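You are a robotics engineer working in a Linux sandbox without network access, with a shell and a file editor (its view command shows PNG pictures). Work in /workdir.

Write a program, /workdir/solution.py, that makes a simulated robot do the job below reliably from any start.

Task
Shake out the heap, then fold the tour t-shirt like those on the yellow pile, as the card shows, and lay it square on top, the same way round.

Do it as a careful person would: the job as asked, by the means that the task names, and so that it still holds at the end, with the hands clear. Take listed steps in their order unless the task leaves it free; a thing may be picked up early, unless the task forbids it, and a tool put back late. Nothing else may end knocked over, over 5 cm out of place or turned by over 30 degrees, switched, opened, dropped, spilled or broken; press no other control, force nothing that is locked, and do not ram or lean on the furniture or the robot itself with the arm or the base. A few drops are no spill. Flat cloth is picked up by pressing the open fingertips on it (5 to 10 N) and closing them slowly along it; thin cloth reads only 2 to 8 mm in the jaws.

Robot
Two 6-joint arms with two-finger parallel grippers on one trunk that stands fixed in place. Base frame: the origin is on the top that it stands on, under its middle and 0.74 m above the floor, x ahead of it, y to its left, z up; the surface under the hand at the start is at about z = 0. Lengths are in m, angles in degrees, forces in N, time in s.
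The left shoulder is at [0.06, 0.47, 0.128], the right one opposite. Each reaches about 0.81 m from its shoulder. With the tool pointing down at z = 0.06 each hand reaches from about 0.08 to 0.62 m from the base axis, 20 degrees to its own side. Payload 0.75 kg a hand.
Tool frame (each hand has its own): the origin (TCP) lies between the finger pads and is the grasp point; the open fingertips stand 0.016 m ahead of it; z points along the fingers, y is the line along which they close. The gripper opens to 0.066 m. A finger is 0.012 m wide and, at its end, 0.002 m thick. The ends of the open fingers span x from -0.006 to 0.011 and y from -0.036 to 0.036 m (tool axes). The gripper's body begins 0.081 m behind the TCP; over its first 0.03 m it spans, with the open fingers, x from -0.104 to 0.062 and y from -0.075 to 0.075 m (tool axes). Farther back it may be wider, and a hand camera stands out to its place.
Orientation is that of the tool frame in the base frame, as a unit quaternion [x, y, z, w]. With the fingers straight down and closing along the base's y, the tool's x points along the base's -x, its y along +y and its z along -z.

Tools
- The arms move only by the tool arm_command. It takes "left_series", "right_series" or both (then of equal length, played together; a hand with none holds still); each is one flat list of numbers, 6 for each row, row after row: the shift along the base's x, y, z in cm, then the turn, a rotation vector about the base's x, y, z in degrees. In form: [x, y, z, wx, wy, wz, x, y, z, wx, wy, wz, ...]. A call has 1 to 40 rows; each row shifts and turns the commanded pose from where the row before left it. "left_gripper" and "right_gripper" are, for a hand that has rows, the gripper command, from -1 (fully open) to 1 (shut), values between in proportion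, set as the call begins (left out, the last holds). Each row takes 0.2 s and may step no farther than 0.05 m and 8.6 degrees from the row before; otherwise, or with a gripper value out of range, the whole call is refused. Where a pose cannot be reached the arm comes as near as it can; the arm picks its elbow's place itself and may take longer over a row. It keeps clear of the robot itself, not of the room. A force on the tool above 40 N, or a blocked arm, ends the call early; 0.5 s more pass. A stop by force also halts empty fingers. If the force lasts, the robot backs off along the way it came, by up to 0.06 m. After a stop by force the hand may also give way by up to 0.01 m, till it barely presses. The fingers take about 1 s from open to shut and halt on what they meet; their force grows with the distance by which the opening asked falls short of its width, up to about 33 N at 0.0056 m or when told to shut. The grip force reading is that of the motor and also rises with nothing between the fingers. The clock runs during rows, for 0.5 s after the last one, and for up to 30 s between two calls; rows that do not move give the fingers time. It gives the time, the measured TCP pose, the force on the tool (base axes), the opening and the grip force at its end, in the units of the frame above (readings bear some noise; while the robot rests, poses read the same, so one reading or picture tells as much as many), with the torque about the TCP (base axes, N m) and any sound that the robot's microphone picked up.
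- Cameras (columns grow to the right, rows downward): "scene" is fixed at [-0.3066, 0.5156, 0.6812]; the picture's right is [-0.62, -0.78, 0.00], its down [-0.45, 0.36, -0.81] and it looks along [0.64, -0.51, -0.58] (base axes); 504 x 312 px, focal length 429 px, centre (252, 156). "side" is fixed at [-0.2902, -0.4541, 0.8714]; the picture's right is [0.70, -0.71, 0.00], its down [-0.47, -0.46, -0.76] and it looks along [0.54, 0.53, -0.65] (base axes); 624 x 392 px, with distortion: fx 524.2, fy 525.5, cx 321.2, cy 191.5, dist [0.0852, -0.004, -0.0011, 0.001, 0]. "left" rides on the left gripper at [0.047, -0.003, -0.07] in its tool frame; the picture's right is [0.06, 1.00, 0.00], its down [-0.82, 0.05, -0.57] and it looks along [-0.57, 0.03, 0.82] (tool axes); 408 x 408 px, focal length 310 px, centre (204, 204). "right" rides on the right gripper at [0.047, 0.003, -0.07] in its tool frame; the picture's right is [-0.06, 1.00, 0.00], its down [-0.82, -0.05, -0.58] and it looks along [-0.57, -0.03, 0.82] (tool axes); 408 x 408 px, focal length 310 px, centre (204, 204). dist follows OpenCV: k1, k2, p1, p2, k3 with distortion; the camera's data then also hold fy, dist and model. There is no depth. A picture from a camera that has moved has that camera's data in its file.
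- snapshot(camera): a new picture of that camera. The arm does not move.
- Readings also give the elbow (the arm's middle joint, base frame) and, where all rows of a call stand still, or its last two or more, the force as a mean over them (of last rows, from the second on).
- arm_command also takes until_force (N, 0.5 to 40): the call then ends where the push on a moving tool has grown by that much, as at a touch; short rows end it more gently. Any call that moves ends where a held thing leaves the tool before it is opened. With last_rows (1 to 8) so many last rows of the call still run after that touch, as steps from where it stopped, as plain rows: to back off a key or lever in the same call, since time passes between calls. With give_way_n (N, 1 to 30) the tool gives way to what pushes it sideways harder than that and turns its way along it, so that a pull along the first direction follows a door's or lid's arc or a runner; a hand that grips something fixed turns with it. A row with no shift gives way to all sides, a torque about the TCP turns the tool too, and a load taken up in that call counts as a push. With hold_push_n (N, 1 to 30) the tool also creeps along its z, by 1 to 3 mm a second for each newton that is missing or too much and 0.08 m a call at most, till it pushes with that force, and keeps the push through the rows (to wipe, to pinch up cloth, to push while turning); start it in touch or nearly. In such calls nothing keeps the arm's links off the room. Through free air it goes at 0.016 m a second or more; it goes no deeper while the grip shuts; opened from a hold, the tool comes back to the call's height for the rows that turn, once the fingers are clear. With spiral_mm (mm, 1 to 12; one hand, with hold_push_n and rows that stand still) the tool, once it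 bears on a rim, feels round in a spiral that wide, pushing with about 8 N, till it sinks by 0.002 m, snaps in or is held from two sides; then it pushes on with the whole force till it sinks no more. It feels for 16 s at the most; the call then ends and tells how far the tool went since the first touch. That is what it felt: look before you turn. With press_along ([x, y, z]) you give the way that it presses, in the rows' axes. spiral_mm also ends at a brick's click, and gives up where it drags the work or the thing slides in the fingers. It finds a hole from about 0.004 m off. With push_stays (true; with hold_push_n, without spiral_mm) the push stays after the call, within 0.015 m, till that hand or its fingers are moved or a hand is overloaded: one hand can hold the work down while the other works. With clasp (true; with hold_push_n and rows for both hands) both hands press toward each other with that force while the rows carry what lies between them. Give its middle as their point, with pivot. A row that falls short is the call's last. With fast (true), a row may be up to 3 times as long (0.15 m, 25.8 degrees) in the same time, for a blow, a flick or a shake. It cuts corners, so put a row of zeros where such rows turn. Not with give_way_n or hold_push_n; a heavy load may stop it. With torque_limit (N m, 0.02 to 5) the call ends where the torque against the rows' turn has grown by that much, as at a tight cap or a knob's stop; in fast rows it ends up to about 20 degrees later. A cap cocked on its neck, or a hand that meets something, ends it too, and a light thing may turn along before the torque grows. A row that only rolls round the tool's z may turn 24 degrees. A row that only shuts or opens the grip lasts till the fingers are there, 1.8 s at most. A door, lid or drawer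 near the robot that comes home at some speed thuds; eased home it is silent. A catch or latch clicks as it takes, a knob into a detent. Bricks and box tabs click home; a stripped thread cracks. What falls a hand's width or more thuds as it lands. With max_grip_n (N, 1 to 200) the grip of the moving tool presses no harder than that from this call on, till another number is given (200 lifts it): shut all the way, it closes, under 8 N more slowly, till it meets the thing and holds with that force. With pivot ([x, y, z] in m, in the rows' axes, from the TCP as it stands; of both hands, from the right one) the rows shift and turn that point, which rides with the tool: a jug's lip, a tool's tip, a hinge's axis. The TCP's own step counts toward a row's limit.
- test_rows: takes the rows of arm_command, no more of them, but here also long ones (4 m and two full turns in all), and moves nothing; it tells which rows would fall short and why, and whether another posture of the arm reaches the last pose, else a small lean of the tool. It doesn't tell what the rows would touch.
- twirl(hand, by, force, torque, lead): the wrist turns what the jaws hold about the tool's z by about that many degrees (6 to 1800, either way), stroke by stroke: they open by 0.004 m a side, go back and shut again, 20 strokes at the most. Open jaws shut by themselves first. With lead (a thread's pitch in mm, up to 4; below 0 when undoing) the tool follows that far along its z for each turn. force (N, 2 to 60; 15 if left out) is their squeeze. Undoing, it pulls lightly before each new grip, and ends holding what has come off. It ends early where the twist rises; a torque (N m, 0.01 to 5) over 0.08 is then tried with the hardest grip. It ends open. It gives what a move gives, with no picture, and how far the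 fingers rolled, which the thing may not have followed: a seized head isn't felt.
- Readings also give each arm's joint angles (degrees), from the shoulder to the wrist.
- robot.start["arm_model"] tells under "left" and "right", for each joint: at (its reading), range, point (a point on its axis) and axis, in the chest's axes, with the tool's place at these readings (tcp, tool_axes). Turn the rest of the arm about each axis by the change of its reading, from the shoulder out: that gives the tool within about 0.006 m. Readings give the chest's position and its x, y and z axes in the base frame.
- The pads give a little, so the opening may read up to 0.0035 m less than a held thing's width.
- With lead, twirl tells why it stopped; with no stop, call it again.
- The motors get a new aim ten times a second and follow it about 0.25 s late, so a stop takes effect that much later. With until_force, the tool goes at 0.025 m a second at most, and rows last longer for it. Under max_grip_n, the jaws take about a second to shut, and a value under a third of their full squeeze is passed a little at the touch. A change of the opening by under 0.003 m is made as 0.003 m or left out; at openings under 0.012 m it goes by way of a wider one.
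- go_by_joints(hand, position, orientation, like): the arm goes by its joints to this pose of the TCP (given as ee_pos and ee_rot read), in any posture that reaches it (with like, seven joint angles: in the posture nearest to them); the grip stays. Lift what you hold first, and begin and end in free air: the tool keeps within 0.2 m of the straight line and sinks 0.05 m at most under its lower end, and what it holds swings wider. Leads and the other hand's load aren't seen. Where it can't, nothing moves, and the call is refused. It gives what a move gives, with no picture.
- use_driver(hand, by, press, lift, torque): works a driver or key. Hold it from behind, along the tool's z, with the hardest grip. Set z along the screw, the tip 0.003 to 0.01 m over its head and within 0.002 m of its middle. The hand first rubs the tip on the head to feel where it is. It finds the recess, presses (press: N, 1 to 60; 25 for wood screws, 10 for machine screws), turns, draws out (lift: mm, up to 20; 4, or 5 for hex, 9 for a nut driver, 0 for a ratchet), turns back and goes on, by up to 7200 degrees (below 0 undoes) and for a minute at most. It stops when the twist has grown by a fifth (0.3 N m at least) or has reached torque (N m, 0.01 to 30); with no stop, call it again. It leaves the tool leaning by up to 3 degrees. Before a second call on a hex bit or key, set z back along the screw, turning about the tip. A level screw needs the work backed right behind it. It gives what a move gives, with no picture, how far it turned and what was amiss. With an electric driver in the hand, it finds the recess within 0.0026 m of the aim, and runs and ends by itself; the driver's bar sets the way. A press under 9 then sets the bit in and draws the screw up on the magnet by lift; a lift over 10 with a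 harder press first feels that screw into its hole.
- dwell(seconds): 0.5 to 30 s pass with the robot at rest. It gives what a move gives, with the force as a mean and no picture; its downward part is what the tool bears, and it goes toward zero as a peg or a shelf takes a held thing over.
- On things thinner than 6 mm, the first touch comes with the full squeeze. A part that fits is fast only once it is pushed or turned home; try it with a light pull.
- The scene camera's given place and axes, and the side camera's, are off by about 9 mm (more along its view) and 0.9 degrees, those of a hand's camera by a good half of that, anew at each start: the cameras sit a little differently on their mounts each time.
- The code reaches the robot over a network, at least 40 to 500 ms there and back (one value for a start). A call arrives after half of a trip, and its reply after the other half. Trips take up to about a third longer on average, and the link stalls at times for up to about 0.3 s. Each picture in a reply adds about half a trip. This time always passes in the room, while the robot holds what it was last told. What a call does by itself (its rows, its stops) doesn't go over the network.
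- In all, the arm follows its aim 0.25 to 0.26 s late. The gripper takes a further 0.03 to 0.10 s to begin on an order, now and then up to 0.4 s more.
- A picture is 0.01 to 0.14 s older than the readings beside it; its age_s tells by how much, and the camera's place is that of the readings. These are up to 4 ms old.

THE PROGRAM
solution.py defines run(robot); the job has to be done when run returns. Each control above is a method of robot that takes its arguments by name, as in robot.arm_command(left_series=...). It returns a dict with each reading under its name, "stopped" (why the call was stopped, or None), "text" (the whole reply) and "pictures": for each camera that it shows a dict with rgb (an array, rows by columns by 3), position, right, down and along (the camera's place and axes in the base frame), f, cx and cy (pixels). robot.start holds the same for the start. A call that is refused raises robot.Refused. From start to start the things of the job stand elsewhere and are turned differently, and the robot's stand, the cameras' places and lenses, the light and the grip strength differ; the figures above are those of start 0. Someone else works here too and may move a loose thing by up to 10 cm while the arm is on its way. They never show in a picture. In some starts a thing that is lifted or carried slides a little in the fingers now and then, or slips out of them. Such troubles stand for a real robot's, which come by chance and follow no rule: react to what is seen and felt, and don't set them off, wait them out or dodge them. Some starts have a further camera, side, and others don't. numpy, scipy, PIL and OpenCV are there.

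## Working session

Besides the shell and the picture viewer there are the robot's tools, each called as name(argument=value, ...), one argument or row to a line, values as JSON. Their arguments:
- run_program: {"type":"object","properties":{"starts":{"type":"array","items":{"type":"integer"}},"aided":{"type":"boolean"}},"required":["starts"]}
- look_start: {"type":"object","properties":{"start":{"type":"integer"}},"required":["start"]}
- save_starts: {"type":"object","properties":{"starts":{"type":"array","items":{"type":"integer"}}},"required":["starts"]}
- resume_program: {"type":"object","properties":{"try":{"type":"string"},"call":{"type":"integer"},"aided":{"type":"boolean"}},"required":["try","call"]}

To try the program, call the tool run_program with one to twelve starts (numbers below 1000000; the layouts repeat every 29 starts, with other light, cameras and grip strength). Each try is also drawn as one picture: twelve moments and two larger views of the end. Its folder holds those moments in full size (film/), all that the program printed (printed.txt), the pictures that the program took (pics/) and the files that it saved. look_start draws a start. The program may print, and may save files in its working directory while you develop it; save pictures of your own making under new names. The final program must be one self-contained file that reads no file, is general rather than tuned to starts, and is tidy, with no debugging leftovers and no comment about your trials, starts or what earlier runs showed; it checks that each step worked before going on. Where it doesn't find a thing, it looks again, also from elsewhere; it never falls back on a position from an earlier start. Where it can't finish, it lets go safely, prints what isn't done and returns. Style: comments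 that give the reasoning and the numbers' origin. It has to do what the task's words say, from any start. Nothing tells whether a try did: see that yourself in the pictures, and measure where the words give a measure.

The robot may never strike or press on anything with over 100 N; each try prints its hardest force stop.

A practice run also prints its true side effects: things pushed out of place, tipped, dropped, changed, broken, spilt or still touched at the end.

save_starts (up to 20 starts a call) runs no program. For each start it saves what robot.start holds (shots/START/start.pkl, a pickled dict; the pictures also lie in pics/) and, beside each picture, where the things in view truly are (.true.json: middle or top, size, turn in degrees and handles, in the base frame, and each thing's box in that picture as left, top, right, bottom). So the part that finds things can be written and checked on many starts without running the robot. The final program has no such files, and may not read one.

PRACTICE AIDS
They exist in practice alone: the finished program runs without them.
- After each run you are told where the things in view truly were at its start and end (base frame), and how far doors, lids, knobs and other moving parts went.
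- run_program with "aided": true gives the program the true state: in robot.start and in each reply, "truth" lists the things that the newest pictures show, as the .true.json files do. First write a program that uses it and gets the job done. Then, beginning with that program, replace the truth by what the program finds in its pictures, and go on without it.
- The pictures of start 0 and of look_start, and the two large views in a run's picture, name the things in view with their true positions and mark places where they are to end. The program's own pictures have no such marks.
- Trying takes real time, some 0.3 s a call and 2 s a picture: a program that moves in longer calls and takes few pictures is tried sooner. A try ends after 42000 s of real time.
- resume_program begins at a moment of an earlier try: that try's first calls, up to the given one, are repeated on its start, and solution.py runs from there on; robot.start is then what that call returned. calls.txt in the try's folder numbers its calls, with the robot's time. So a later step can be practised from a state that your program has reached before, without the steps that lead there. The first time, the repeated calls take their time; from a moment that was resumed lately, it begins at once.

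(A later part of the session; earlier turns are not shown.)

```bash
cd /workdir; cat src/74_fold.py src/76_stack.py src/78_run.py; cat dev/goH.py; cat dev/build.py
```

```text
# ----------------------------------------------------------------- folding

TAPER = 0.020       # each side is folded in this much more at the hem, where a narrow flap would spring back
SIDE_LOOP = {"right": -0.005, "left": 0.01}   # cloth that a fold's rounding takes up
STRIP_EDGE, BUNDLE_EDGE = 0.005, 0.01       # the heights at which the folded edges are seen
FOLD_LEAN = 45      # fingers that point back lay the cloth that they hold down forward
HEM_SHORT = 0.035   # the hem is laid this far below the collar, which leaves the shoulders bare for the next pinch
HEM_GRIP, HEM_END = 0.026, 0.022        # how far inside the hem it is pinched, and how high it is let go
FOLD_ROOM = 0.018   # carrying the hem over draws the fold this much toward the collar
COLLAR_Y = 0.10     # the right hand can pinch the bundle upright up to here
DRAG_HEIGHT, DRAG_LOSS = 0.2, 0.074     # dragged from so high, the sagging strip spans so much less than its length
WIDTH_SLACK = 0.018     # the card's limit for the size


class Folder:
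    """Folds the flat shirt as the card shows: the sides with the sleeves in, then the hem to the collar."""

    def __init__(self, job):
        self.job, self.arms, self.hands = job, job.arms, job.hands
        self.half = job.table.pile.width / 2 + 0.0025      # the pile's lower shirts stand out a little under the top one

    def half_at(self, v):
        """Half the width that the strip is to have so far from the hem."""
        return self.half - TAPER * (1 - v / 0.455)

    def fold_side(self, guess, side):
        """Take hem corner and sleeve tip, draw them out, and carry them in an arc to their mirror images in the fold."""
        hands, seen = self.hands, Spread(self.job.look(), guess)
        lie = seen.lie
        if min(seen.showing[h, side] for h in HANDS) < 0.2:
            raise Trouble("a corner of the shirt does not show")
        hands.pinch({h: seen.spot(h, side, lie.way) for h in HANDS})
        first, ways, normal = {}, {}, unit((0.455, -TAPER))
        for hand in HANDS:
            # The tip that is seen lies 5 mm inside the pattern's, as the cloth's corners are rounded.
            # One that lies farther in may be slack or tucked under, so it is drawn out part of the way.
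            due = 0.6 * (CORNER[hand] - 0.005 * OUTWARD[hand]) + 0.4 * lie.local(seen.tips[hand, side]) * (side, 1)
            first[hand] = hands.held[hand] + lie.place(due * (side, 1)) - seen.tips[hand, side]
            inner = due - CORNER_GRIP * OUTWARD[hand]
            mirrored = inner - normal * (2 * (inner - (self.half_at(0), 0)) @ normal - SIDE_LOOP[hand])
            ways[hand] = lie.place(mirrored * (side, 1)) - first[hand]
        move = self.arms.move()
        for angle in np.linspace(0, np.pi, 10):
            # A half circle would be 0.5 of the way high; a lower arc leaves slack, so the body is not dragged.
            made = (1 - np.cos(angle)) / 2
            move.to({h: hands.carrying(h, first[h] + made * way, 0.012 + 0.004 * made + 0.36 * length(way) * np.sin(angle),
                                       -2 * made * hands.skew(h, lie.way), -unit(way) * FOLD_LEAN * made)
                     for h, way in ways.items()}, rows=1 if angle else 2)
        move.run()
        hands.check(*HANDS)
        return lie

    def fold_sides(self, lie):
        """The near side goes first: drawing it out takes up what slack the laying has left."""
        near = retried(lambda _: self.fold_side(lie, -1))
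        seen = Spread(self.job.look(), near)
        u, v = seen.lie.local(seen.patch.points).T
        if any(abs(np.min(u[abs(v - at_v) < 0.04], initial=0) + self.half_at(at_v)) > 0.04 for at_v in (0.1, 0.25, 0.4)):
            raise Trouble("the first side is not folded along its line")
        return retried(lambda _: self.fold_side(seen.lie, 1))

    def strip(self, way):
        """The shirt with both sides in; its upper half will show, and its lower half has to fit under that."""
        strip = Oblong(self.job.look(STRIP_EDGE), way)
        spare = 2 * self.half - strip.widths
        # A lower half that is much narrower than planned is a thick roll, which would show as a hump.
        narrow = np.mean(2 * self.half_at(strip.stations[:4]) - strip.widths[:4]) > WIDTH_SLACK + 0.005
        if (abs(strip.length - SHIRT_LENGTH) > 0.025 or narrow or spare.min() < -WIDTH_SLACK
                or spare[5:].min() > WIDTH_SLACK or spare[5:].max() > 2.5 * WIDTH_SLACK):
            raise Trouble("the sides are not folded to the pile's width")
        return strip

    def collar_goal(self, lie):
        """Where along the strip the collar is to be drawn: toward the right arm, as far as the pile allows."""
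        table = self.job.table
        v = SHIRT_LENGTH - (lie.place((0, SHIRT_LENGTH))[1] - COLLAR_Y) / lie.axes[1, 1]
        across = np.linspace(-self.half, self.half, 9)
        while v < SHIRT_LENGTH / 2 and sample(table.space, lie.place(
                np.c_[across, np.full(9, v - (SHIRT_LENGTH + HEM_SHORT) / 2 + FOLD_ROOM)])).min() < 0:
            v += 0.005
        return v

    def collar_found(self, strip, guess):
        """The middle of the strip's collar end after it has been dragged, as the fixed cameras see it."""
        edge = strip.lie.local(strip.patch.edge) - (0, strip.length)
        end = Outline(edge[edge[:, 1] > -0.08][::2], (strip.patch.normals @ strip.lie.axes)[edge[:, 1] > -0.08][::2])
        patch = self.job.shirt_in(self.job.eyes.snap(*self.job.eyes.fixed), STRIP_EDGE + 0.002)
        found = end.refined(guess, patch)
        return found.origin if end.agreement(found, patch).mean() > 0.2 else guess.origin

    def fold_hem(self, way):
        """Draw the strip back by its hem till the right hand can reach the collar, then fold it in half."""
        hands, strip = self.hands, self.strip(way)
        lie, across = strip.lie, strip.widths[0] / 2 - 0.026
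        spots = {h: edge_spot(lie.place((side * across, strip.ends_at(side * across)[0])), lie.way + 180, HEM_GRIP, 0.002)
                 for h, side in zip(HANDS, (-1, 1))}
        hands.pinch(spots)

        def pair(v, z, leans=(0.0, 0.0)):
            return hands.pair(lie.place((0, v)), lie.way + 90, 2 * across, z, leans=leans)

        top = self.collar_goal(lie)
        back = top - (strip.length - HEM_GRIP) + DRAG_LOSS
        move = self.arms.move().to(pair(0.01, 0.06), CALM).to(pair(0.3 * back, 0.85 * DRAG_HEIGHT), CALM)
        move.to(pair(back, DRAG_HEIGHT), CALM).run()
        hands.check(*HANDS)
        # The dragged strip lies along the line from the hands to the collar, where v begins from now on.
        collar = self.collar_found(strip, Lie(lie.place((0, top)), lie.way))
        lie = Lie(collar, heading(collar - lie.place((0, back))))
        fold, last = -strip.length / 2, -HEM_SHORT - HEM_GRIP
        leans = np.array([backward_lean(h, at(lie.place((side * across, last)), HEM_END), lie.way, FOLD_LEAN)
                          for h, side in zip(HANDS, (-1, 1))])
        move = self.arms.move().to(pair(fold, 0.185), CALM)
        for angle in np.linspace(0, np.pi / 2, 8)[1:]:
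            # The powers flatten the quarter circle, which leaves slack, so the fold is not dragged.
            move.to(pair(fold + (last - fold) * np.sin(angle)**1.3, HEM_END + (0.185 - HEM_END) * np.cos(angle)**1.3,
                         leans * np.sin(angle)), rows=1)
        move.run()
        hands.check(*HANDS)
        hands.let_go(sweep=at(0.03 * lie.axes[:, 1], 0))
        return lie.way
# ---------------------------------------------------------------- stacking

BUNDLE_U = 0.058        # the bundle is held beside the collar, so far from its middle line
HEM_DEPTHS = (0.033, 0.042, 0.026)      # how much of the hem the pinch takes, try by try
BOTH_HALVES = 0.005     # the jaws read up to 4.5 mm on one half of the bundle, and 6 mm or more on both
SHRINK = 0.018          # carrying and laying shorten the bundle by so much
SIZE_SLACK = 0.022      # the task allows 2.5 cm, and an outline is seen to about 3 mm
STACK_END = 0.026       # the fingertips let go so high over the pile, at the middle of the bundle's thickness
STACK_SWEEP = 0.04      # the flap in the jaws is some 4.5 cm long; a sweep of this length rolls half of it out
LEAN_DRIFT = 0.0005     # the bundle ends so far across the pile for each degree that the left fingers lean across it
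PRINT_AHEAD = 0.007     # the bundle's fold is rounder than those of the pile, which leaves its print farther from it
TAUT = 0.004            # hands that lean together sag together, so they are sent this much farther apart
# Over the pile the fingers lean toward each other: 20 degrees or more, and the left ones up to 45 to reach so far.
# Cloth that was pinched less slanted than that is twisted toward the middle, which bunches the collar.
SLANT = {"left": -48, "right": 32}


class Laid:
    """What is seen of the shirt on the pile, in the pile's axes."""

    def __init__(self, job):
        pile = job.table.pile
        pictures, label = job.print_near(pile.lie.origin, 3)
        if label is None:
            raise Trouble("the print does not show on top")
        uv = pile.lie.local(job.eyes.top(pictures, (label[2] + pile.height) / 2).cloth_at(label).points)
        self.out = np.r_[-uv.min(axis=0), uv.max(axis=0)] - np.tile((pile.width / 2, pile.length / 2), 2)
        self.offset = pile.lie.local(label[:2]) - (0, pile.lie.local(pile.label[:2])[1] + PRINT_AHEAD)
        self.thickness = label[2] - pile.height
        self.uv, self.z = relief(pictures, pile.lie, (pile.width / 2 - 0.01, pile.length / 2 - 0.01),
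                                 pile.height + np.arange(0, 0.09, CELL))
        self.level = np.nanmedian(self.z[abs(self.uv[..., 1]) < 0.04])      # of the chest

    def flap(self, height):
        """The points of the largest part near the collar that stands higher than the chest by so much, or None."""
        found = patches(shrink((self.z > self.level + height) & (self.uv[..., 1] > 0.02), 1))
        return self.uv[found[0]] if found and area(found[0]) > 0.0004 else None

    def square(self):
        return max(abs(self.offset).max(), self.out.max()) < SIZE_SLACK and self.thickness < 0.05


class Stacker:
    """Lays the folded shirt on the pile, and checks how it lies there."""

    def __init__(self, job):
        self.job, self.arms, self.hands = job, job.arms, job.hands
        self.lifted = False     # whether the shirt has been on its way to the pile
        self.aim = np.zeros(2)      # makes up for how far off an earlier laying ended

    def lift(self, lie, size, grip):
        """Pinch both halves at the collar end, size from the fold; returns the move that lifts them."""
        hands, pile, hanging = self.hands, self.job.table.pile, size - grip
        opening = np.clip(grip - 0.012, 0.04, FULL_OPENING)
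        spots = {h: Step(lie.place((side * BUNDLE_U, hanging)), lie.way, opening, SLANT[h])
                 for h, side in zip(HANDS, (1, -1))}
        hands.pinch(bound_for(spots, {h: pile.lie.place((side * BUNDLE_U, 0.07)) for h, side in zip(HANDS, (-1, 1))}))
        if min(map(self.arms.width, HANDS)) < BOTH_HALVES:
            raise Missed("a hand has only one half of the bundle")
        self.lifted = True
        move = self.arms.move()
        # Going back toward the fold while rising peels the bundle off without dragging it.
        for share, z in ((1.0, 0.05), (0.7, 0.7 * hanging), (0.35, hanging + 0.09)):
            move.to(hands.pair(lie.place((0, share * hanging)), lie.way - 90, 2 * BUNDLE_U, z), CALM)
        return move

    def over_pile(self, uv, z, lean=FOLD_LEAN, sags=(0.0, 0.0)):
        """Poses with the fingers pointing back from the pile's collar, and the jaws flat on the cloth."""
        pile = self.job.table.pile
        ahead = pile.lie.axes[:, 1]
        return self.hands.pair(pile.lie.place(self.aim + uv), pile.lie.way + 90, 2 * BUNDLE_U + TAUT,
                               pile.height + z + np.mean(sags), sags[0] - sags[1], -lean * ahead, least_apart=20,
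                               closing=at(ahead, -np.tan(np.radians(lean))))

    def lay(self, move, hanging):
        """Set the hanging bundle down fold first and go on toward the pile's collar, which brings the print up."""
        # The fold's rounding ends 8 mm beyond the length that hung. Setting it
        # down a little too far back leaves the last bit to be drawn straight.
        lie, fold = self.job.table.pile.lie, 0.008 - self.job.table.pile.length / 2
        first, last = fold - 0.013, fold + hanging
        across = axes_of("left", self.over_pile((0, last), STACK_END)["left"])[:2, 2] @ lie.axes[:, 0]
        u = -LEAN_DRIFT * max(np.degrees(np.arcsin(across)) - 20, 0)
        move.to(self.over_pile((u, 0.08), hanging + 0.06, 0), CALM).to(self.over_pile((u, first), hanging + 0.04), CALM).run()
        self.hands.check(*HANDS)
        # From hands that are not level the bundle would hang askew.
        sags = [self.arms.sag(h) for h in HANDS]
        move = self.arms.move().to(self.over_pile((u, first), hanging + 0.04, sags=sags), rows=1).wait(2 * ROW)
        move.to(self.over_pile((u, first), hanging - 0.015, sags=sags), rows=2)
        for made in np.linspace(0, 1, 9)[1:]:
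            z = STACK_END + (hanging - 0.015 - STACK_END) * (1 - made)**0.9
            move.to(self.over_pile((u, first + made * (last - first)), z, sags=sags), rows=1)
        move.run()
        self.hands.check(*HANDS)
        self.hands.let_go(sweep=at(STACK_SWEEP * lie.axes[:, 1], 0))

    def carry(self, way, depth):
        """Take the bundle from the table to the pile."""
        bundle, pile = Oblong(self.job.look(BUNDLE_EDGE), way), self.job.table.pile
        size = np.mean([bundle.ends_at(side * BUNDLE_U)[1] for side in (1, -1)])
        if (max(abs(size - SHRINK - pile.length), abs(bundle.widths.max() - pile.width)) > SIZE_SLACK
                or bundle.widths.min() < pile.width - 2 * SIZE_SLACK):
            raise Trouble("the folded shirt is not of the pile's size")
        self.job.check_pile()
        # The hem's place follows from the bundle's length; the fold's rounding takes up 1 cm.
        grip = np.clip(2 * size - SHIRT_LENGTH + 0.01, 0.015, 0.06) + depth
        self.lay(self.lift(bundle.lie, size, grip), size - grip)

    def brush(self, flap, level):
        """Roll a flap toward the collar with trailing fingertips, which clear the chest and so do not drag it."""
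        lie, opening = self.job.table.pile.lie, 0.036
        axes = turn(at(lie.axes[:, 0], 0) * -20) @ rz(lie.way) @ DOWN
        u, first = np.clip(flap[:, 0].mean(), -0.07, 0.07), flap[:, 1].min() - 0.02

        def pose(v, height):
            return {"right": touching("right", at(lie.place((u, v)), level + height), axes, opening)}

        self.arms.go(pose(first, 0.05), {"right": opening})
        sag = self.arms.sag("right")
        # Beyond the hem that lies under it, the shirt falls off by 1.5 cm.
        move = self.arms.move().to(pose(first, 0.005 + sag), rows=2).wait(ROW).to(pose(0.14, sag - 0.008), CALM / 2)
        move.by(UP * 0.08, ["right"]).run()

    def stack(self, way):
        retried(lambda depth: self.carry(way, depth), HEM_DEPTHS)
        self.job.undone = "the shirt does not lie neatly on the pile"
        laid = Laid(self.job)
        # What the jaws held was doubled back, and does not always spring open.
        for _ in range(3):
            if laid.flap(0.01) is not None:
                self.brush(laid.flap(0.01), laid.level)
                laid = Laid(self.job)
        if not laid.square():
            self.aim -= 0.7 * np.clip(laid.offset, -0.03, 0.03)
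            raise Trouble("the shirt is not square on the pile")
        if laid.flap(0.015) is not None:
            raise Trouble("the collar stands up")
# -------------------------------------------------------------- all in turn

MOST_FAILURES = 8


def attempt(job, spreader, stacker, again):
    """Spread, fold and stack the shirt, from wherever it lies."""
    job.hands.put_down()
    job.check_time()
    if job.table is None:
        job.survey()
    # After a failure the shirt may lie on the pile and hide its print.
    elif again and not job.check_pile() and (stacker.lifted or not job.beside_pile(job.overview())):
        job.check_time(JOB_SECONDS)
        stacker.lifted = False
        job.undone = "the shirt is neither spread, folded nor on the pile"
        spreader.stretch(retried(lambda _: spreader.take_back()))
    stacker.lifted = False
    lie, folder = spreader.spread(), Folder(job)
    job.undone = "the shirt is neither folded nor on the pile"
    way = folder.fold_sides(lie).way
    way = retried(lambda _: folder.fold_hem(way))
    job.undone = "the shirt is not on the pile"
    stacker.stack(way)


def run(robot):
    job = Job(robot)
    spreader, stacker, reason = Spreader(job), Stacker(job), None
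    for failures in range(MOST_FAILURES):
        try:
            attempt(job, spreader, stacker, failures > 0)
            reason = None
            break
        except TimeoutError as error:
            reason = error
            break
        # The last three come of outlines that make no sense; the next attempt begins with a new look.
        except (Trouble, robot.Refused, ValueError, IndexError, cv2.error) as error:
            reason = error
    job.hands.put_down()
    job.arms.go(PARK)
    if reason:
        print(f"Not done: {job.undone} ({reason}).")
LANES={}
def mm(x): return (np.asarray(x)*1e3).round().astype(int).tolist()
def after(cls,name,fn,before=None):
    f=getattr(cls,name)
    def w(s,*a,**k):
        if before: before(s,*a)
        r=f(s,*a,**k)
        if fn: fn(s,r,*a)
        return r
    setattr(cls,name,w)
def watch(J,R):
    """notes and extra pictures"""
    H,A,E=J.hands,J.arms,J.eyes; pinch,let_go=H.pinch,H.let_go; J.stage='spread'; J.why=0; tr=lambda:R.truth.get('tour t-shirt')
    def stage(n): return lambda *a:setattr(J,'stage',n if isinstance(n,str) else n(*a))
    def pinch2(spots):
        if J.why: R.note('say',J.why); J.why=0
        R.note('spots',spots={h:vars(s) for h,s in spots.items()})
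        try: pinch(spots)
        finally: R.note('pinch',w={h:A.width(h) for h in spots},pose=dict(A.pose))
        if J.stage in('hem','stack','mend'): E.snap(*spots)
    def let_go2(hs=HANDS,sweep=None):
        if any(A.holds(h) for h in HANDS):
            R.note('release',w={h:A.width(h) for h in HANDS},pose=dict(A.pose))
            if J.stage in('hem','stack','mend'): E.snap(*HANDS,*E.fixed)
        let_go(hs,sweep)
    H.pinch,H.let_go=pinch2,let_go2
    def looked(s,r,*a):
        if J.fresh:
            if J.stage!='spread': E.snap(*E.fixed)
            R.note('look',J.stage,truth=tr())
    after(Job,'overview',looked,lambda s,*a:setattr(J,'fresh',J.last_look[0] is not A.reply))
    after(Job,'look_past_right_hand',lambda *a:R.note('look','keep',truth=tr()))
    after(Calibration,'fit',lambda s,r,*a:setattr(J,'fit',r))
    def surveyed(*a):
        p=J.table.pile; R.note('cal',fit=J.fit,errors=A.calibration.errors,wood=E.wood)
        R.note('pile',origin=p.lie.origin,way=p.lie.way,size=(p.width,p.length,p.height),label=p.label,layout=(J.table.layout.origin,J.table.layout.way),truth=dict(R.truth),space=J.table.space.astype(np.float16))
    after(Job,'survey',surveyed)
    after(Job,'print_near',lambda s,r,*a:R.note('label',label=r[1],n=len(r[0])))
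    after(Job,'check_pile',lambda s,r:R.note('say','pile%d'%r))
    after(Spread,'__init__',lambda s,*a:R.note('spread',matched=s.matched,rec=s.recognised,up=s.face_up,lie=(s.lie.origin,s.lie.way),area=area(s.patch.mask),showing=s.showing,flat=s.roughness()<1,rough=s.roughness()))
    after(Oblong,'__init__',lambda s,*a:(R.note('lie',lie=(s.lie.origin,s.lie.way),size=s.length,widths=s.widths),R.note('say','O%d%s'%(s.length*1e3,mm(s.widths[::4])))))
    for k in('by_a_side','by_a_sleeve','by_a_tip','take_back'): after(Spreader,k,None,lambda *a,k=k:setattr(J,'why',k[5:]))
    after(Spreader,'trail',lambda s,r,*a:(R.note('look','trail',truth=tr(),held=s.laid[0]),R.note('say','%d'%(1e3*length(r.inner-s.laid[0])))))
    after(Folder,'fold_side',stage(lambda s,r,g,side:'side%d'%side))
    after(Folder,'strip',stage('hem'))
    after(Folder,'collar_found',lambda s,r,st,g:(R.note('look','drag',truth=tr(),pose=dict(A.pose),collar=r,guess=g.origin),R.note('say','c%s'%mm(g.local(r)))))
    after(Stacker,'lift',None,stage('stack'))
    after(Spreader,'lay_by_ends',None,lambda s:R.note('say','ENDS'))
    cs=cuff_faces_right
    def cs2(patch,frame):
        u,v=frame.local(patch.points).T; reach=np.array([np.max(-u[abs(v-s)<.004],initial=0) for s in np.arange(-.23,.201,.005)]); st=(reach[10:]-reach[:-10])*(np.maximum(reach[10:],reach[:-10])>.21)
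        r=cs(patch,frame); R.note('say','%s%d/%d'%('A' if r else 'B',st.max()*1e3,st.min()*1e3)); return r
    globals()['cuff_faces_right']=cs2
    after(Arms,'in_reach',lambda s,r,*a:r or R.note('say','nr'))
    J.hung=0
    def hung(*a):
        if J.hung: J.hung=0; E.snap(*E.fixed); R.note('look','hang',truth=tr(),pose=dict(A.pose),w={h:A.width(h) for h in HANDS})
    after(Stacker,'lay',None,lambda *a:setattr(J,'hung',1)); after(Hands,'check',hung)
    f=Laid.__init__
    def measured(s,job):
        try:
            f(s,job); fl=[s.flap(h) for h in(.01,.015)]
            R.note('say','off%s th%d out%s fl%s'%(mm(s.offset),s.thickness*1e3,mm(s.out),[0 if x is None else round(len(x)*.04) for x in fl]))
        finally:
            E.snap(*E.fixed); R.note('look','laid',truth=tr(),all=dict(R.truth)); t=tr()
            if t: R.note('say','top%d'%(1e3*(t['top_z']-J.table.pile.height)))
    Laid.__init__=measured
    after(Stacker,'brush',None,lambda s,fl,lv:R.note('say','BRUSH%s'%mm(fl.mean(0))))
    rng=np.random.default_rng(int(time.time()*1e3)%2**31)
    def tilts(*a):
        k=int(rng.choice([0,1,2,2])); g=globals(); g['SHAKE_TILT'],g['LAY_TILT']=[(.10,.10),(.17,.10),(.17,.135)][k]; R.note('tilt',k=k); R.note('say','T%d'%k)
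    after(Spreader,'lay_by_side',None,tilts)
    hg=Spreader.hang
    def hang2(s,span,depth,squared):
        hg(s,span,depth,squared)
        if squared: E.snap('scene'); R.note('hung',truth=tr(),pose=dict(A.pose))
    Spreader.hang=hang2
def job(R):
    J=Job(R); watch(J,R); S,K=Spreader(J),Stacker(J)
    for n in range(20):
        try: attempt(J,S,K,n>0); R.note('say','DONE'); J.stage='spread'
        except TimeoutError as x: R.note('say','END '+str(x)); return
        except (Trouble,R.Refused,ValueError,IndexError,cv2.error) as x:
            import traceback
            R.note('trouble',text=str(x),tb=traceback.format_exc()); J.stage='spread'
def run(robot):
    import traceback
    cv2.setNumThreads(1); globals()['JOB_SECONDS']=2000
    R=Logged(robot); R.until=time.time()+265*60; V=LANES.get(int(os.getcwd().split('start')[-1].split('_')[0]),{}); globals().update(V); R.note('variant',V=V)
    try: job(R)
    except Exception: R.note('error',text=traceback.format_exc())
# usage: build.py runfile  -> solution.py (dev build)
import glob,sys
s=''.join(open(f).read()+'\n\n' for f in sorted(glob.glob('/workdir/src/[1-8]*.py')))
s+=open('/workdir/dev/logged.py').read()+''.join(open('/workdir/dev/'+f).read() for f in sys.argv[1:])
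s='import os\nos.environ.setdefault("OPENBLAS_NUM_THREADS","1")\n'+s
open('/workdir/solution.py','w').write(s); compile(s,'s','exec')
```

```bash
cd /workdir; cat src/30_arms.py src/40_see.py
```

```text
# -------------------------------------------------------------------- room

class Room:
    """What the arms have to keep clear of: card, pile, table, the cameras' post and each other."""
    MARGIN, APART = 0.012, 0.02     # from things, and between the arms, of which both may stray
    # Balls (x, y, z, radius in tool axes) that fill the gripper's extents as described.
    GRIPPER = np.array([[0, -0.053, -0.098, 0.022], [0, 0.053, -0.098, 0.022], [0.037, 0, -0.1, 0.025],
                        [-0.078, 0, -0.103, 0.027], [-0.04, 0, -0.108, 0.03], [0, 0, -0.115, 0.037],
                        [0, 0, -0.16, 0.037], [0, -0.035, -0.045, 0.016], [0, 0.035, -0.045, 0.016]])
    # Radii below and above 8 cm; those of an arm's foot take in the margin that the robot keeps from it.
    POST, ARM_FOOT = (0.05, 0.025), (0.118, 0.092)
    # Small steps of a pose that count alike: leaning is preferred to leaving the place.
    STEPS = np.diag([0.0005, 0.0005, 0, 1, 1, 0])[[0, 1, 3, 4]]

    def __init__(self, solid=((9.0, 9.0, 0.0),)):
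        self.solid = cKDTree(solid)

    def balls(self, hand, pose):
        axes = axes_of(hand, pose)
        elbow, wrist = links(hand, joints(hand, pose[:3], axes))[:2]
        return (np.vstack([pose[:3] + self.GRIPPER[:, :3] @ axes.T, np.linspace(wrist, elbow, 10)]),
                np.r_[self.GRIPPER[:, 3], np.full(10, 0.035)])

    def gap(self, poses):
        """The least clearance of one or both arms; the fingertips themselves may touch."""
        balls = {h: self.balls(h, p) for h, p in poses.items()}
        gaps = []
        for hand, (points, radii) in balls.items():
            xy, z = points[:, :2], points[:, 2]
            post = length(xy) - np.where(z < 0.08, *self.POST)
            foot = np.where(z < 0.19, length(xy - SHOULDER[hand][:2]) - np.where(z < 0.08, *self.ARM_FOOT), 1)
            gaps.append((np.min([post, foot, z, self.solid.query(points)[0]], axis=0) - radii).min())
        return min(*gaps, self.between(*balls.values()))

    @staticmethod
    def between(first, second=None):
        return (length(first[0][:, None] - second[0]) - first[1][:, None] - second[1]).min() if second else np.inf

    def cleared(self, poses, movable):
        """The poses, with those of the movable hands leaned and shifted till they are in reach and clear."""
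        poses = {h: eased(h, p) if h in movable else p for h, p in poses.items()}
        for _ in range(12):
            gap = self.gap(poses)
            if gap > self.MARGIN - 0.002:
                break
            gains = np.array([[self.gap({**poses, h: eased(h, poses[h] + s)}) - gap for s in self.STEPS]
                              for h in movable])
            if not gains.any():
                break
            steps = gains * min((self.MARGIN - gap) / (gains**2).sum(), 8 / abs(gains).max())
            poses.update({h: eased(h, poses[h] + s @ self.STEPS) for h, s in zip(movable, steps)})
        return poses


# -------------------------------------------------------------------- arms

ROW = 0.2                           # seconds
PLAIN_ROW, FAST_ROW = (0.049, 8.4), (0.147, 25.0)     # a little under the limits of a row
BRISK, CALM = 0.45, 0.24            # speeds in m/s


class Arms:
    """Both arms, with the poses that they were last sent to, all in true (calibrated) terms."""

    def __init__(self, robot):
        self.robot, self.reply = robot, robot.start
        self.calibration = Calibration(set(robot.start["pictures"]) | set(HANDS))
        self.room = Room()
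        self.opening = {h: robot.start[h + "_width"] for h in HANDS}
        self.aim, self.pose, self.adrift, self.stopped = {}, {}, set(), None
        self.take_readings(HANDS)

    def take_readings(self, hands):
        """After a stop the robot aims at where its hands are, and so must the next rows."""
        for hand in hands:
            self.aim[hand] = (np.array(self.reply[hand + "_ee_pos"], float),
                              Rotation.from_quat(self.reply[hand + "_ee_rot"]).as_matrix())
        self.update_poses()

    def update_poses(self):
        self.pose = {h: pose_of(h, *self.calibration.true_tool(h, *self.aim[h])) for h in HANDS}

    def width(self, hand):
        return self.reply[hand + "_width"]

    def sag(self, hand):
        """How far a hand hangs under its aim: up to 2.5 cm when its arm is stretched out."""
        return self.aim[hand][0][2] - self.reply[hand + "_ee_pos"][2]

    def bears(self, hand):
        """The upward force on a hand, which has the joints' friction in it."""
        return self.reply[hand + "_force"][2]

    def holds(self, hand):
        """Empty shut jaws read 0, and cloth in them 2 mm or more."""
        return self.opening[hand] == 0 and self.width(hand) > 0.0007

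    def move(self):
        return Move(self)

    def go(self, poses, openings=None):
        """Move through free air; after a stop, once more by a higher way."""
        if self.move().to(poses).run(openings):
            self.move().by(UP * 0.1, poses).to(poses).run()

    def rows_for(self, paths, hands):
        """The aims that make the hands follow their paths, the rows between these, and whether they are fast."""
        aims = {h: [self.aim[h]] + [self.calibration.reading_for(h, p[:3], axes_of(h, p)) for p in paths[h][1:]]
                for h in hands}
        rows = np.array([[np.r_[b[0] - a[0], turn_vector(b[1] @ a[1].T)] for a, b in zip(aim, aim[1:])]
                         for aim in aims.values()])
        steps = np.stack([length(rows[..., :3]), length(rows[..., 3:])], axis=-1).max(axis=0)
        parts = np.maximum(np.ceil((steps / FAST_ROW).max(axis=1)), 1).astype(int)
        rows = np.repeat(rows / parts[:, None], parts, axis=1) * [100, 100, 100, 1, 1, 1]
        calls = [{h + "_series": r[first:first + 40].ravel().round(4).tolist() for h, r in zip(hands, rows)}
                 for first in range(0, rows.shape[1], 40)]
        return aims, calls, bool((steps > PLAIN_ROW).any())

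    def in_reach(self, paths, hands):
        """Whether the robot itself finds that it can follow the paths."""
        return "fall short" not in self.robot.test_rows(**self.rows_for(paths, hands)[1][0])["text"]

    def play(self, paths, openings):
        """Run one row for each pose of the paths; returns why the robot stopped, if it did."""
        hands = [h for h in HANDS if h in openings or np.ptp(paths[h], axis=0).any()] or HANDS
        aims, calls, fast = self.rows_for(paths, hands)
        options = {h + "_gripper": 1 - 2 * w / FULL_OPENING for h, w in openings.items()}
        if fast:
            options["fast"] = True
        for series in calls:
            self.reply = self.robot.arm_command(**series, **options)
            self.opening.update(openings)
            # A row that falls short ends the call for both hands, just as a stop does.
            self.stopped = self.reply["stopped"] or ("out of reach" in self.reply["text"] and "a hand fell short")
            if self.stopped:
                self.adrift.update(hands)
                self.take_readings(hands)
                return self.stopped
        for hand in hands:
            self.aim[hand], self.pose[hand] = aims[hand][-1], paths[hand][-1]
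            if hand in self.adrift and self.pose[hand][2] > 0.1:
                self.anchor(hand)
        return None

    def anchor(self, hand):
        """A stop shifts all later rows by what the hand lagged; a move by joints sets the aim right again."""
        pos, axes = self.aim[hand]
        try:
            self.reply = self.robot.go_by_joints(
                hand=hand, position=pos.tolist(), orientation=Rotation.from_matrix(axes).as_quat().tolist(),
                like=np.insert(joints(hand, pos, axes) * SENSE[hand], 2, 0).tolist())
            self.adrift.discard(hand)
        except self.robot.Refused:
            self.take_readings([hand])


class Move:
    """Legs of a movement of both hands, gathered so that they run without a halt between them."""

    def __init__(self, arms):
        self.arms = arms
        self.paths = {h: [arms.pose[h]] for h in HANDS}
        self.last = dict(arms.pose)

    def to(self, goals, speed=BRISK, rows=None):
        """A straight leg to a pose, or to a point with the fingers as they are, for each hand named."""
        room, named = self.arms.room, list(goals)
        self.last.update({h: np.r_[g, self.last[h][len(g):]] for h, g in goals.items()})
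        first = {h: path[-1] for h, path in self.paths.items()}
        final = room.cleared({**first, **{h: self.last[h] for h in named}}, named)
        steps = {h: final[h] - first[h] for h in HANDS}
        if rows is None:
            rows = max(int(np.ceil(max(length(s[:3]) / (speed * ROW), length(s[3:]) / 21, 0.1)))
                       for s in steps.values())
        for k in range(1, rows + 1):
            poses = room.cleared({h: first[h] + steps[h] * k / rows for h in HANDS}, named)
            for hand in HANDS:
                self.paths[hand].append(poses[hand])
        return self

    def straight(self, goals, rows):
        """A leg to poses that are known to be in reach and clear, which are kept to exactly."""
        for hand, path in self.paths.items():
            path += list(np.linspace(path[-1], goals.get(hand, path[-1]), rows + 1)[1:])
        self.last.update(goals)
        return self

    def by(self, shift, hands=HANDS, speed=BRISK, rows=None):
        return self.to({h: self.last[h][:3] + shift for h in hands}, speed, rows)

    def wait(self, seconds):
        for path in self.paths.values():
            path += [path[-1]] * round(seconds / ROW)
        return self

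    def in_reach(self):
        return self.arms.in_reach(self.paths, HANDS)

    def run(self, openings=None):
        return self.arms.play(self.paths, openings or {})


def fingertips(axes, opening):
    """The corners of both fingers' ends, from the TCP."""
    return np.array([[x, y * opening / 2, TIP] for x in (-0.004, 0.008) for y in (-1, 1)]) @ axes.T


def touching(hand, point, axes, opening):
    """The pose with the middle between the fingertips over a point and the lowest of them at its height."""
    tips = fingertips(axes, opening)
    return pose_of(hand, point - at(tips.mean(axis=0), tips[:, 2].min()), axes)


def raised(pose, height):
    return pose + [0, 0, height, 0, 0, 0]


def viewing(hand, point, target, roll):
    """The pose at point, near the roll given, that shows the target just clear of the fingertips."""
    offset, camera = MOUNT[hand]
    axes = axes_of(hand, place(point, roll=roll))
    for _ in range(3):
        sight = unit(target - point - axes @ offset)
        axes = turn(np.degrees(np.cross(axes @ camera @ unit((0, -0.2, 1)), sight))) @ axes
    pose = pose_of(hand, point, axes)
    pose[5] = roll
    return pose
# ------------------------------------------------------------------ seeing

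GRID = map_xy(np.indices(MAP_SHAPE)[::-1].transpose(1, 2, 0))     # table coordinates of all map cells
NORMAL_WEIGHT = 0.015     # when outlines are compared, 10 degrees between them count as 2.6 mm


def yellowness(rgb):
    """Log of green over blue, which shade leaves alone: grey 0, wood near 0.4, the shirts over 0.7."""
    soft = blur(rgb, 0.7) + 6
    return np.log(soft[..., 1] / soft[..., 2])


def polygon(corners):
    mask = np.zeros(MAP_SHAPE, np.uint8)
    cv2.fillPoly(mask, [np.round(map_cell(corners) * 16).astype(np.int32)], 1, shift=4)
    return mask > 0


def patches(mask):
    """The connected parts of a mask with their holes filled, largest first."""
    outlines = cv2.findContours(mask.astype(np.uint8), cv2.RETR_EXTERNAL, cv2.CHAIN_APPROX_NONE)[0]
    return [cv2.drawContours(np.zeros(mask.shape, np.uint8), [c], 0, 1, -1) > 0
            for c in sorted(outlines, key=cv2.contourArea, reverse=True)[:6] if cv2.contourArea(c) > 12]


def area(mask):
    return mask.sum() * CELL**2


def distance_to(mask):
    return cv2.distanceTransform((~mask).astype(np.uint8), cv2.DIST_L2, 5) * CELL


def sample(image, xy):
    """A map's values at table points."""
    cells = np.clip(np.round(map_cell(xy)).astype(int), 0, np.subtract(MAP_SHAPE[::-1], 1))
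    return image[cells[..., 1], cells[..., 0]]


class Eyes:
    """Takes pictures and tells cloth from wood in them."""

    def __init__(self, arms):
        self.arms = arms
        self.fixed = [n for n in arms.robot.start["pictures"] if n not in HANDS]
        self.wood = {}

    def snap(self, *names):
        shots = [Picture(n, self.arms.robot.snapshot(camera=n)["pictures"][n]) for n in names]
        return [self.arms.calibration.correct(p) for p in shots]

    def learn_wood(self, pictures):
        """Each camera has its own colour cast: take the commonest tint within the arms' reach."""
        near = length(GRID - (0.3, 0.0)) < 0.33
        for name in {p.name for p in pictures}:
            tints = np.concatenate([p.on_map(yellowness(p.rgb))[near] for p in pictures if p.name == name])
            counts, edges = np.histogram(tints, np.arange(0.24, 0.6, 0.02))
            self.wood[name] = edges[counts.argmax()] + 0.01

    def excess(self, picture):
        return yellowness(picture.rgb) - self.wood[picture.name]

    def top(self, pictures, z=0.003):
        return Top([(p, self.excess(p)) for p in pictures], z)

    def prints(self, picture, z):
        """Pixels of the round prints in a picture: holes in the yellow that are 8 cm across."""
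        outlines, nesting = cv2.findContours((self.excess(picture) > 0.1).astype(np.uint8),
                                             cv2.RETR_CCOMP, cv2.CHAIN_APPROX_NONE)
        found = []
        for k, outline in enumerate(outlines):
            if nesting[0, k, 3] >= 0 and len(outline) > 30:
                rim = picture.on_plane(outline[:, 0], UP * z)[:, :2].astype(np.float32)
                centre, radius = cv2.minEnclosingCircle(rim)
                if 0.03 < radius < 0.055 and cv2.contourArea(rim) > 0.65 * np.pi * radius**2:
                    moments = cv2.moments(rim)
                    found.append(picture.project(at((moments["m10"], moments["m01"]), 0) / moments["m00"] + UP * z))
        return found


class Top:
    """The table from above, put together from pictures as if all in them lay at the height z."""

    def __init__(self, views, z):
        total, tint = np.full(MAP_SHAPE, 1e-6, np.float32), np.zeros(MAP_SHAPE, np.float32)
        self.rgb = np.zeros(MAP_SHAPE + (3,), np.float32)
        self.bare = np.zeros(MAP_SHAPE, bool)
        for picture, excess in views:
            # Robot, card and print are greyer than wood; their blurred rims would pass for wood.
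            clear = picture.on_map(shrink(excess > -0.11, 3).astype(np.float32), z) > 0.99
            here = picture.on_map(excess, z)
            self.bare |= clear & (here < 0.1)
            # The steepest view counts by far the most, as it shifts raised cloth the least.
            weight = clear * np.exp(-5 * length(GRID - picture.pos[:2]) / picture.pos[2]).astype(np.float32)
< truncated lines 322-355 >
...ne else self.outline[length(self.outline - near) < within]
        return points[np.argmax(points @ direction)] if len(points) else None

    def farthest_from(self, xy):
        return self.outline[np.argmax(length(self.outline - xy))]

    def nearest_to(self, xy):
        return self.outline[np.argmin(length(self.outline - xy))]

    def outward_at(self, tip):
        """The heading in which a corner points."""
        near = length(self.points - tip)
        return heading(tip - self.points[near < near.min() + 0.05].mean(axis=0))

    def squareness(self, tip):
        """1 for a square corner, less for a bunched or a blunt one; its rounded tip makes 90 degrees look like 98."""
        ring = np.array([toward(a) for a in range(0, 360, 4)])
        angles = np.array([4 * sample(self.mask, tip + r * ring).sum() for r in (0.025, 0.05)])
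        return (np.minimum(angles, 98) / np.maximum(angles, 98)).min()


class Lie:
    """How a flat thing lies: its origin and the heading of its v axis; u runs to the right of v."""

    def __init__(self, origin, way):
        self.origin, self.way = np.asarray(origin, float), way
        self.axes = rz(way - 90)[:2, :2]

    def place(self, uv):
        return self.origin + np.asarray(uv) @ self.axes.T

    def local(self, xy):
        return (np.asarray(xy) - self.origin) @ self.axes


def relief(pictures, lie, half, heights):
    """Points of a rectangle in its own axes, and the height at which the cloth's weave agrees best between the pictures.

    The height is NaN where they agree at none.
    """
    uv = np.mgrid[-half[0]:half[0]:CELL, -half[1]:half[1]:CELL].transpose(1, 2, 0)
    weaves = [blur(grey, 0.7) - blur(grey, 3) for grey in (np.log(p.rgb[..., :2].mean(axis=2) + 5) for p in pictures)]
    along_u, along_v = (at(CELL * axis, 0) for axis in lie.axes.T)
    scores = []
    for z in heights:
        maps = [p.onto(weave, at(lie.place(uv[0, 0]), z), along_v, along_u, uv.shape[:2]) for p, weave in zip(pictures, weaves)]
        maps = [m / np.sqrt(blur(m * m, 2) + 1e-5) for m in maps]
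        scores.append(np.mean([blur(a * b, 3) for a, b in itertools.combinations(maps, 2)], axis=0))
    return uv, np.where(np.max(scores, axis=0) > 0.25, heights[np.argmax(scores, axis=0)], np.nan)


class Outline:
    """Points of a flat thing's edge with their outward normals, in its own axes."""

    def __init__(self, points, normals):
        self.points, self.normals = np.array(points), np.array(normals)

    def misses(self, lie, patch):
        """For each point of the outline, how far the nearest edge point is, and which it is."""
        return patch.search.query(np.c_[lie.place(self.points), NORMAL_WEIGHT * self.normals @ lie.axes.T])

    def agreement(self, lie, patch):
        """For each point of the outline, from 0 to 1 how well the patch's edge follows it."""
        return np.exp(-(self.misses(lie, patch)[0] / 0.008)**2)

    def refined(self, lie, patch, tolerances=(0.02, 0.014, 0.01, 0.01, 0.008, 0.008)):
        """The lie, moved step by step onto the parts of the edge that are near."""
        for tolerance in tolerances:
            miss, nearest = self.misses(lie, patch)
            weight = np.exp(-(miss / tolerance)**2)
            slopes = np.c_[self.normals, (self.points[:, ::-1] * (-1, 1) * self.normals).sum(axis=1)]
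            off = ((lie.local(patch.edge[nearest]) - self.points) * self.normals).sum(axis=1)
            step = np.linalg.solve(slopes.T * weight @ slopes + np.diag([1, 1, 0.02]), slopes.T * weight @ off)
            lie = Lie(lie.place(step[:2]), lie.way + np.degrees(step[2]))
        return lie


class Shape(Outline):
    """A symmetric outline, given by the corners of its right half from the bottom up."""
    SPACING = 0.005

    def __init__(self, half):
        self.corners = np.vstack([half, np.array(half)[::-1] * (-1, 1)])
        points, normals, telling = [], [], []
        for a, b in zip(self.corners, np.roll(self.corners, -1, axis=0)):
            n = max(round(length(b - a) / self.SPACING), 1)
            points += [a + (b - a) * (k + 0.5) / n for k in range(n)]
            normals += [unit((b - a)[::-1] * (1, -1))] * n
            telling += [min(np.sqrt(20 / n), 1)] * n      # any fold could pass for a long straight side
        super().__init__(points, normals)
        self.telling = np.array(telling)

    def matched(self, lie, patch, weights=1.0):
        """The length of outline that the patch's edge follows."""
        return (weights * self.agreement(lie, patch)).sum() * self.SPACING

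    def likeness(self, lie, patch):
        """What speaks for a lie, less what speaks against it: a part folded over stays inside the outline."""
        outside = distance_to(polygon(lie.place(self.corners)))[patch.mask]
        return self.matched(lie, patch, self.telling) - 15 * area(outside > 0.012) - 1.5 * outside.max()

    def fitted(self, patch, ways):
        """The lie, of about these headings, that matches most of the edge.

        Each edge point votes for where the shape's middle would be if it were
        a point of the shape with the same normal.
        """
        middle, found = self.points.mean(axis=0), []
        points, normals = patch.edge[::3], patch.normals[::3]
        bins = np.arange(-0.24, 0.241, 0.008)
        for way in ways:
            axes = Lie((0, 0), way).axes
            i, j = np.nonzero(normals @ axes @ self.normals.T > 0.97)
            votes = points[i] - (self.points[j] - middle) @ axes.T - patch.centre
            counts = blur(np.histogram2d(*votes.T, bins=(bins, bins), weights=self.telling[j])[0], 0.7)
            peak = bins[list(np.unravel_index(counts.argmax(), counts.shape))] + 0.004
            found.append((counts.max(), Lie(patch.centre + peak - axes @ middle, way)))
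        best = [self.refined(lie, patch) for _, lie in sorted(found, key=lambda f: -f[0])[:30]]
        return max(best, key=lambda lie: self.likeness(lie, patch))


class Oblong:
    """A folded shirt seen from above, measured along its own middle line; its origin is its lower end."""

    def __init__(self, patch, way):
        self.patch, self.lie = patch, Lie(patch.centre, way)
        for _ in range(3):
            u, v = self.lie.local(patch.points).T
            low, high = np.percentile(v, (0.3, 99.7))
            self.length = high - low + CELL
            # The ends are left out: the corners of hem and shoulders are rounded or slant.
            self.stations = np.linspace(0.1, 0.9, 9) * (self.length - 0.04) + 0.02
            sides = np.array([np.percentile(u[abs(v - low - s) < 0.008], (0, 100)) for s in self.stations])
            slope, middle = np.polyfit(self.stations, sides.mean(axis=1), 1)
            self.lie = Lie(self.lie.place((middle, low - CELL / 2)), self.lie.way - np.degrees(np.arctan(slope)))
        self.widths = sides[:, 1] - sides[:, 0] + CELL

    def ends_at(self, across):
        """Where the cloth begins and ends along a line that lies so far from the middle line."""
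        u, v = self.lie.local(self.patch.points).T
        near = abs(u - across)
        return np.percentile(v[near < near.min() + 0.008], (0, 100)) + (-CELL / 2, CELL / 2)
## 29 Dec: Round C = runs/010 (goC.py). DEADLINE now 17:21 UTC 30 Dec
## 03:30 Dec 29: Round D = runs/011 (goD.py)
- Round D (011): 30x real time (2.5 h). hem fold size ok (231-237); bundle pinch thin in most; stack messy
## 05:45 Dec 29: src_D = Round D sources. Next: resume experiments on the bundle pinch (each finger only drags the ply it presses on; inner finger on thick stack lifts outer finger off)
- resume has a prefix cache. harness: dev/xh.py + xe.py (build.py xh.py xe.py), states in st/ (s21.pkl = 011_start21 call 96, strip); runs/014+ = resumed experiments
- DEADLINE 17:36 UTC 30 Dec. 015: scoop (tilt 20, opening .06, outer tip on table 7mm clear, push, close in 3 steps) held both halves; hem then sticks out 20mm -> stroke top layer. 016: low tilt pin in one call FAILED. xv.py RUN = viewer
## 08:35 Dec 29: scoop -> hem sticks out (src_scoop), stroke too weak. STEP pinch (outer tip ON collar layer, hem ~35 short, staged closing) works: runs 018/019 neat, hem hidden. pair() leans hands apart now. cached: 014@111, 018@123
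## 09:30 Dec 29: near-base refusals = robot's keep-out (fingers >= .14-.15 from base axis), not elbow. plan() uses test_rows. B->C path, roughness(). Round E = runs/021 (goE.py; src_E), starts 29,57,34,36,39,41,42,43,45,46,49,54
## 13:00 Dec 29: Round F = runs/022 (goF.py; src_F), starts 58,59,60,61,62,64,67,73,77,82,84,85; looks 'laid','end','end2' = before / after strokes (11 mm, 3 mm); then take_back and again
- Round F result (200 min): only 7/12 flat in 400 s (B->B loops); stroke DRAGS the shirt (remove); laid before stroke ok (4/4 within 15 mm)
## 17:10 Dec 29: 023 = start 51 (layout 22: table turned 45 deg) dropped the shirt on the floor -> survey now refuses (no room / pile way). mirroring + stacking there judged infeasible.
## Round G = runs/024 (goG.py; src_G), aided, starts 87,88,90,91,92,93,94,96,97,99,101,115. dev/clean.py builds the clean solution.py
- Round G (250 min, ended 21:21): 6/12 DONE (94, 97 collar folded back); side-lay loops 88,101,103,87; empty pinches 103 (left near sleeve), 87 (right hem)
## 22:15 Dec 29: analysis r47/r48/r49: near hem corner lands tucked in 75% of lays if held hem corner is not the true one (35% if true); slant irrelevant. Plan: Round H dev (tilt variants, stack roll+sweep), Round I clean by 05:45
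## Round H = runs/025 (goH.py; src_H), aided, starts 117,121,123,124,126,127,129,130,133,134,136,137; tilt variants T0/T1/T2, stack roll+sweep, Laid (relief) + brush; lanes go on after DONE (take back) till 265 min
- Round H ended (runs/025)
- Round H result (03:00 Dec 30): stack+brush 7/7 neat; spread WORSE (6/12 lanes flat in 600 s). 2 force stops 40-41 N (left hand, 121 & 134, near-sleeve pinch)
```

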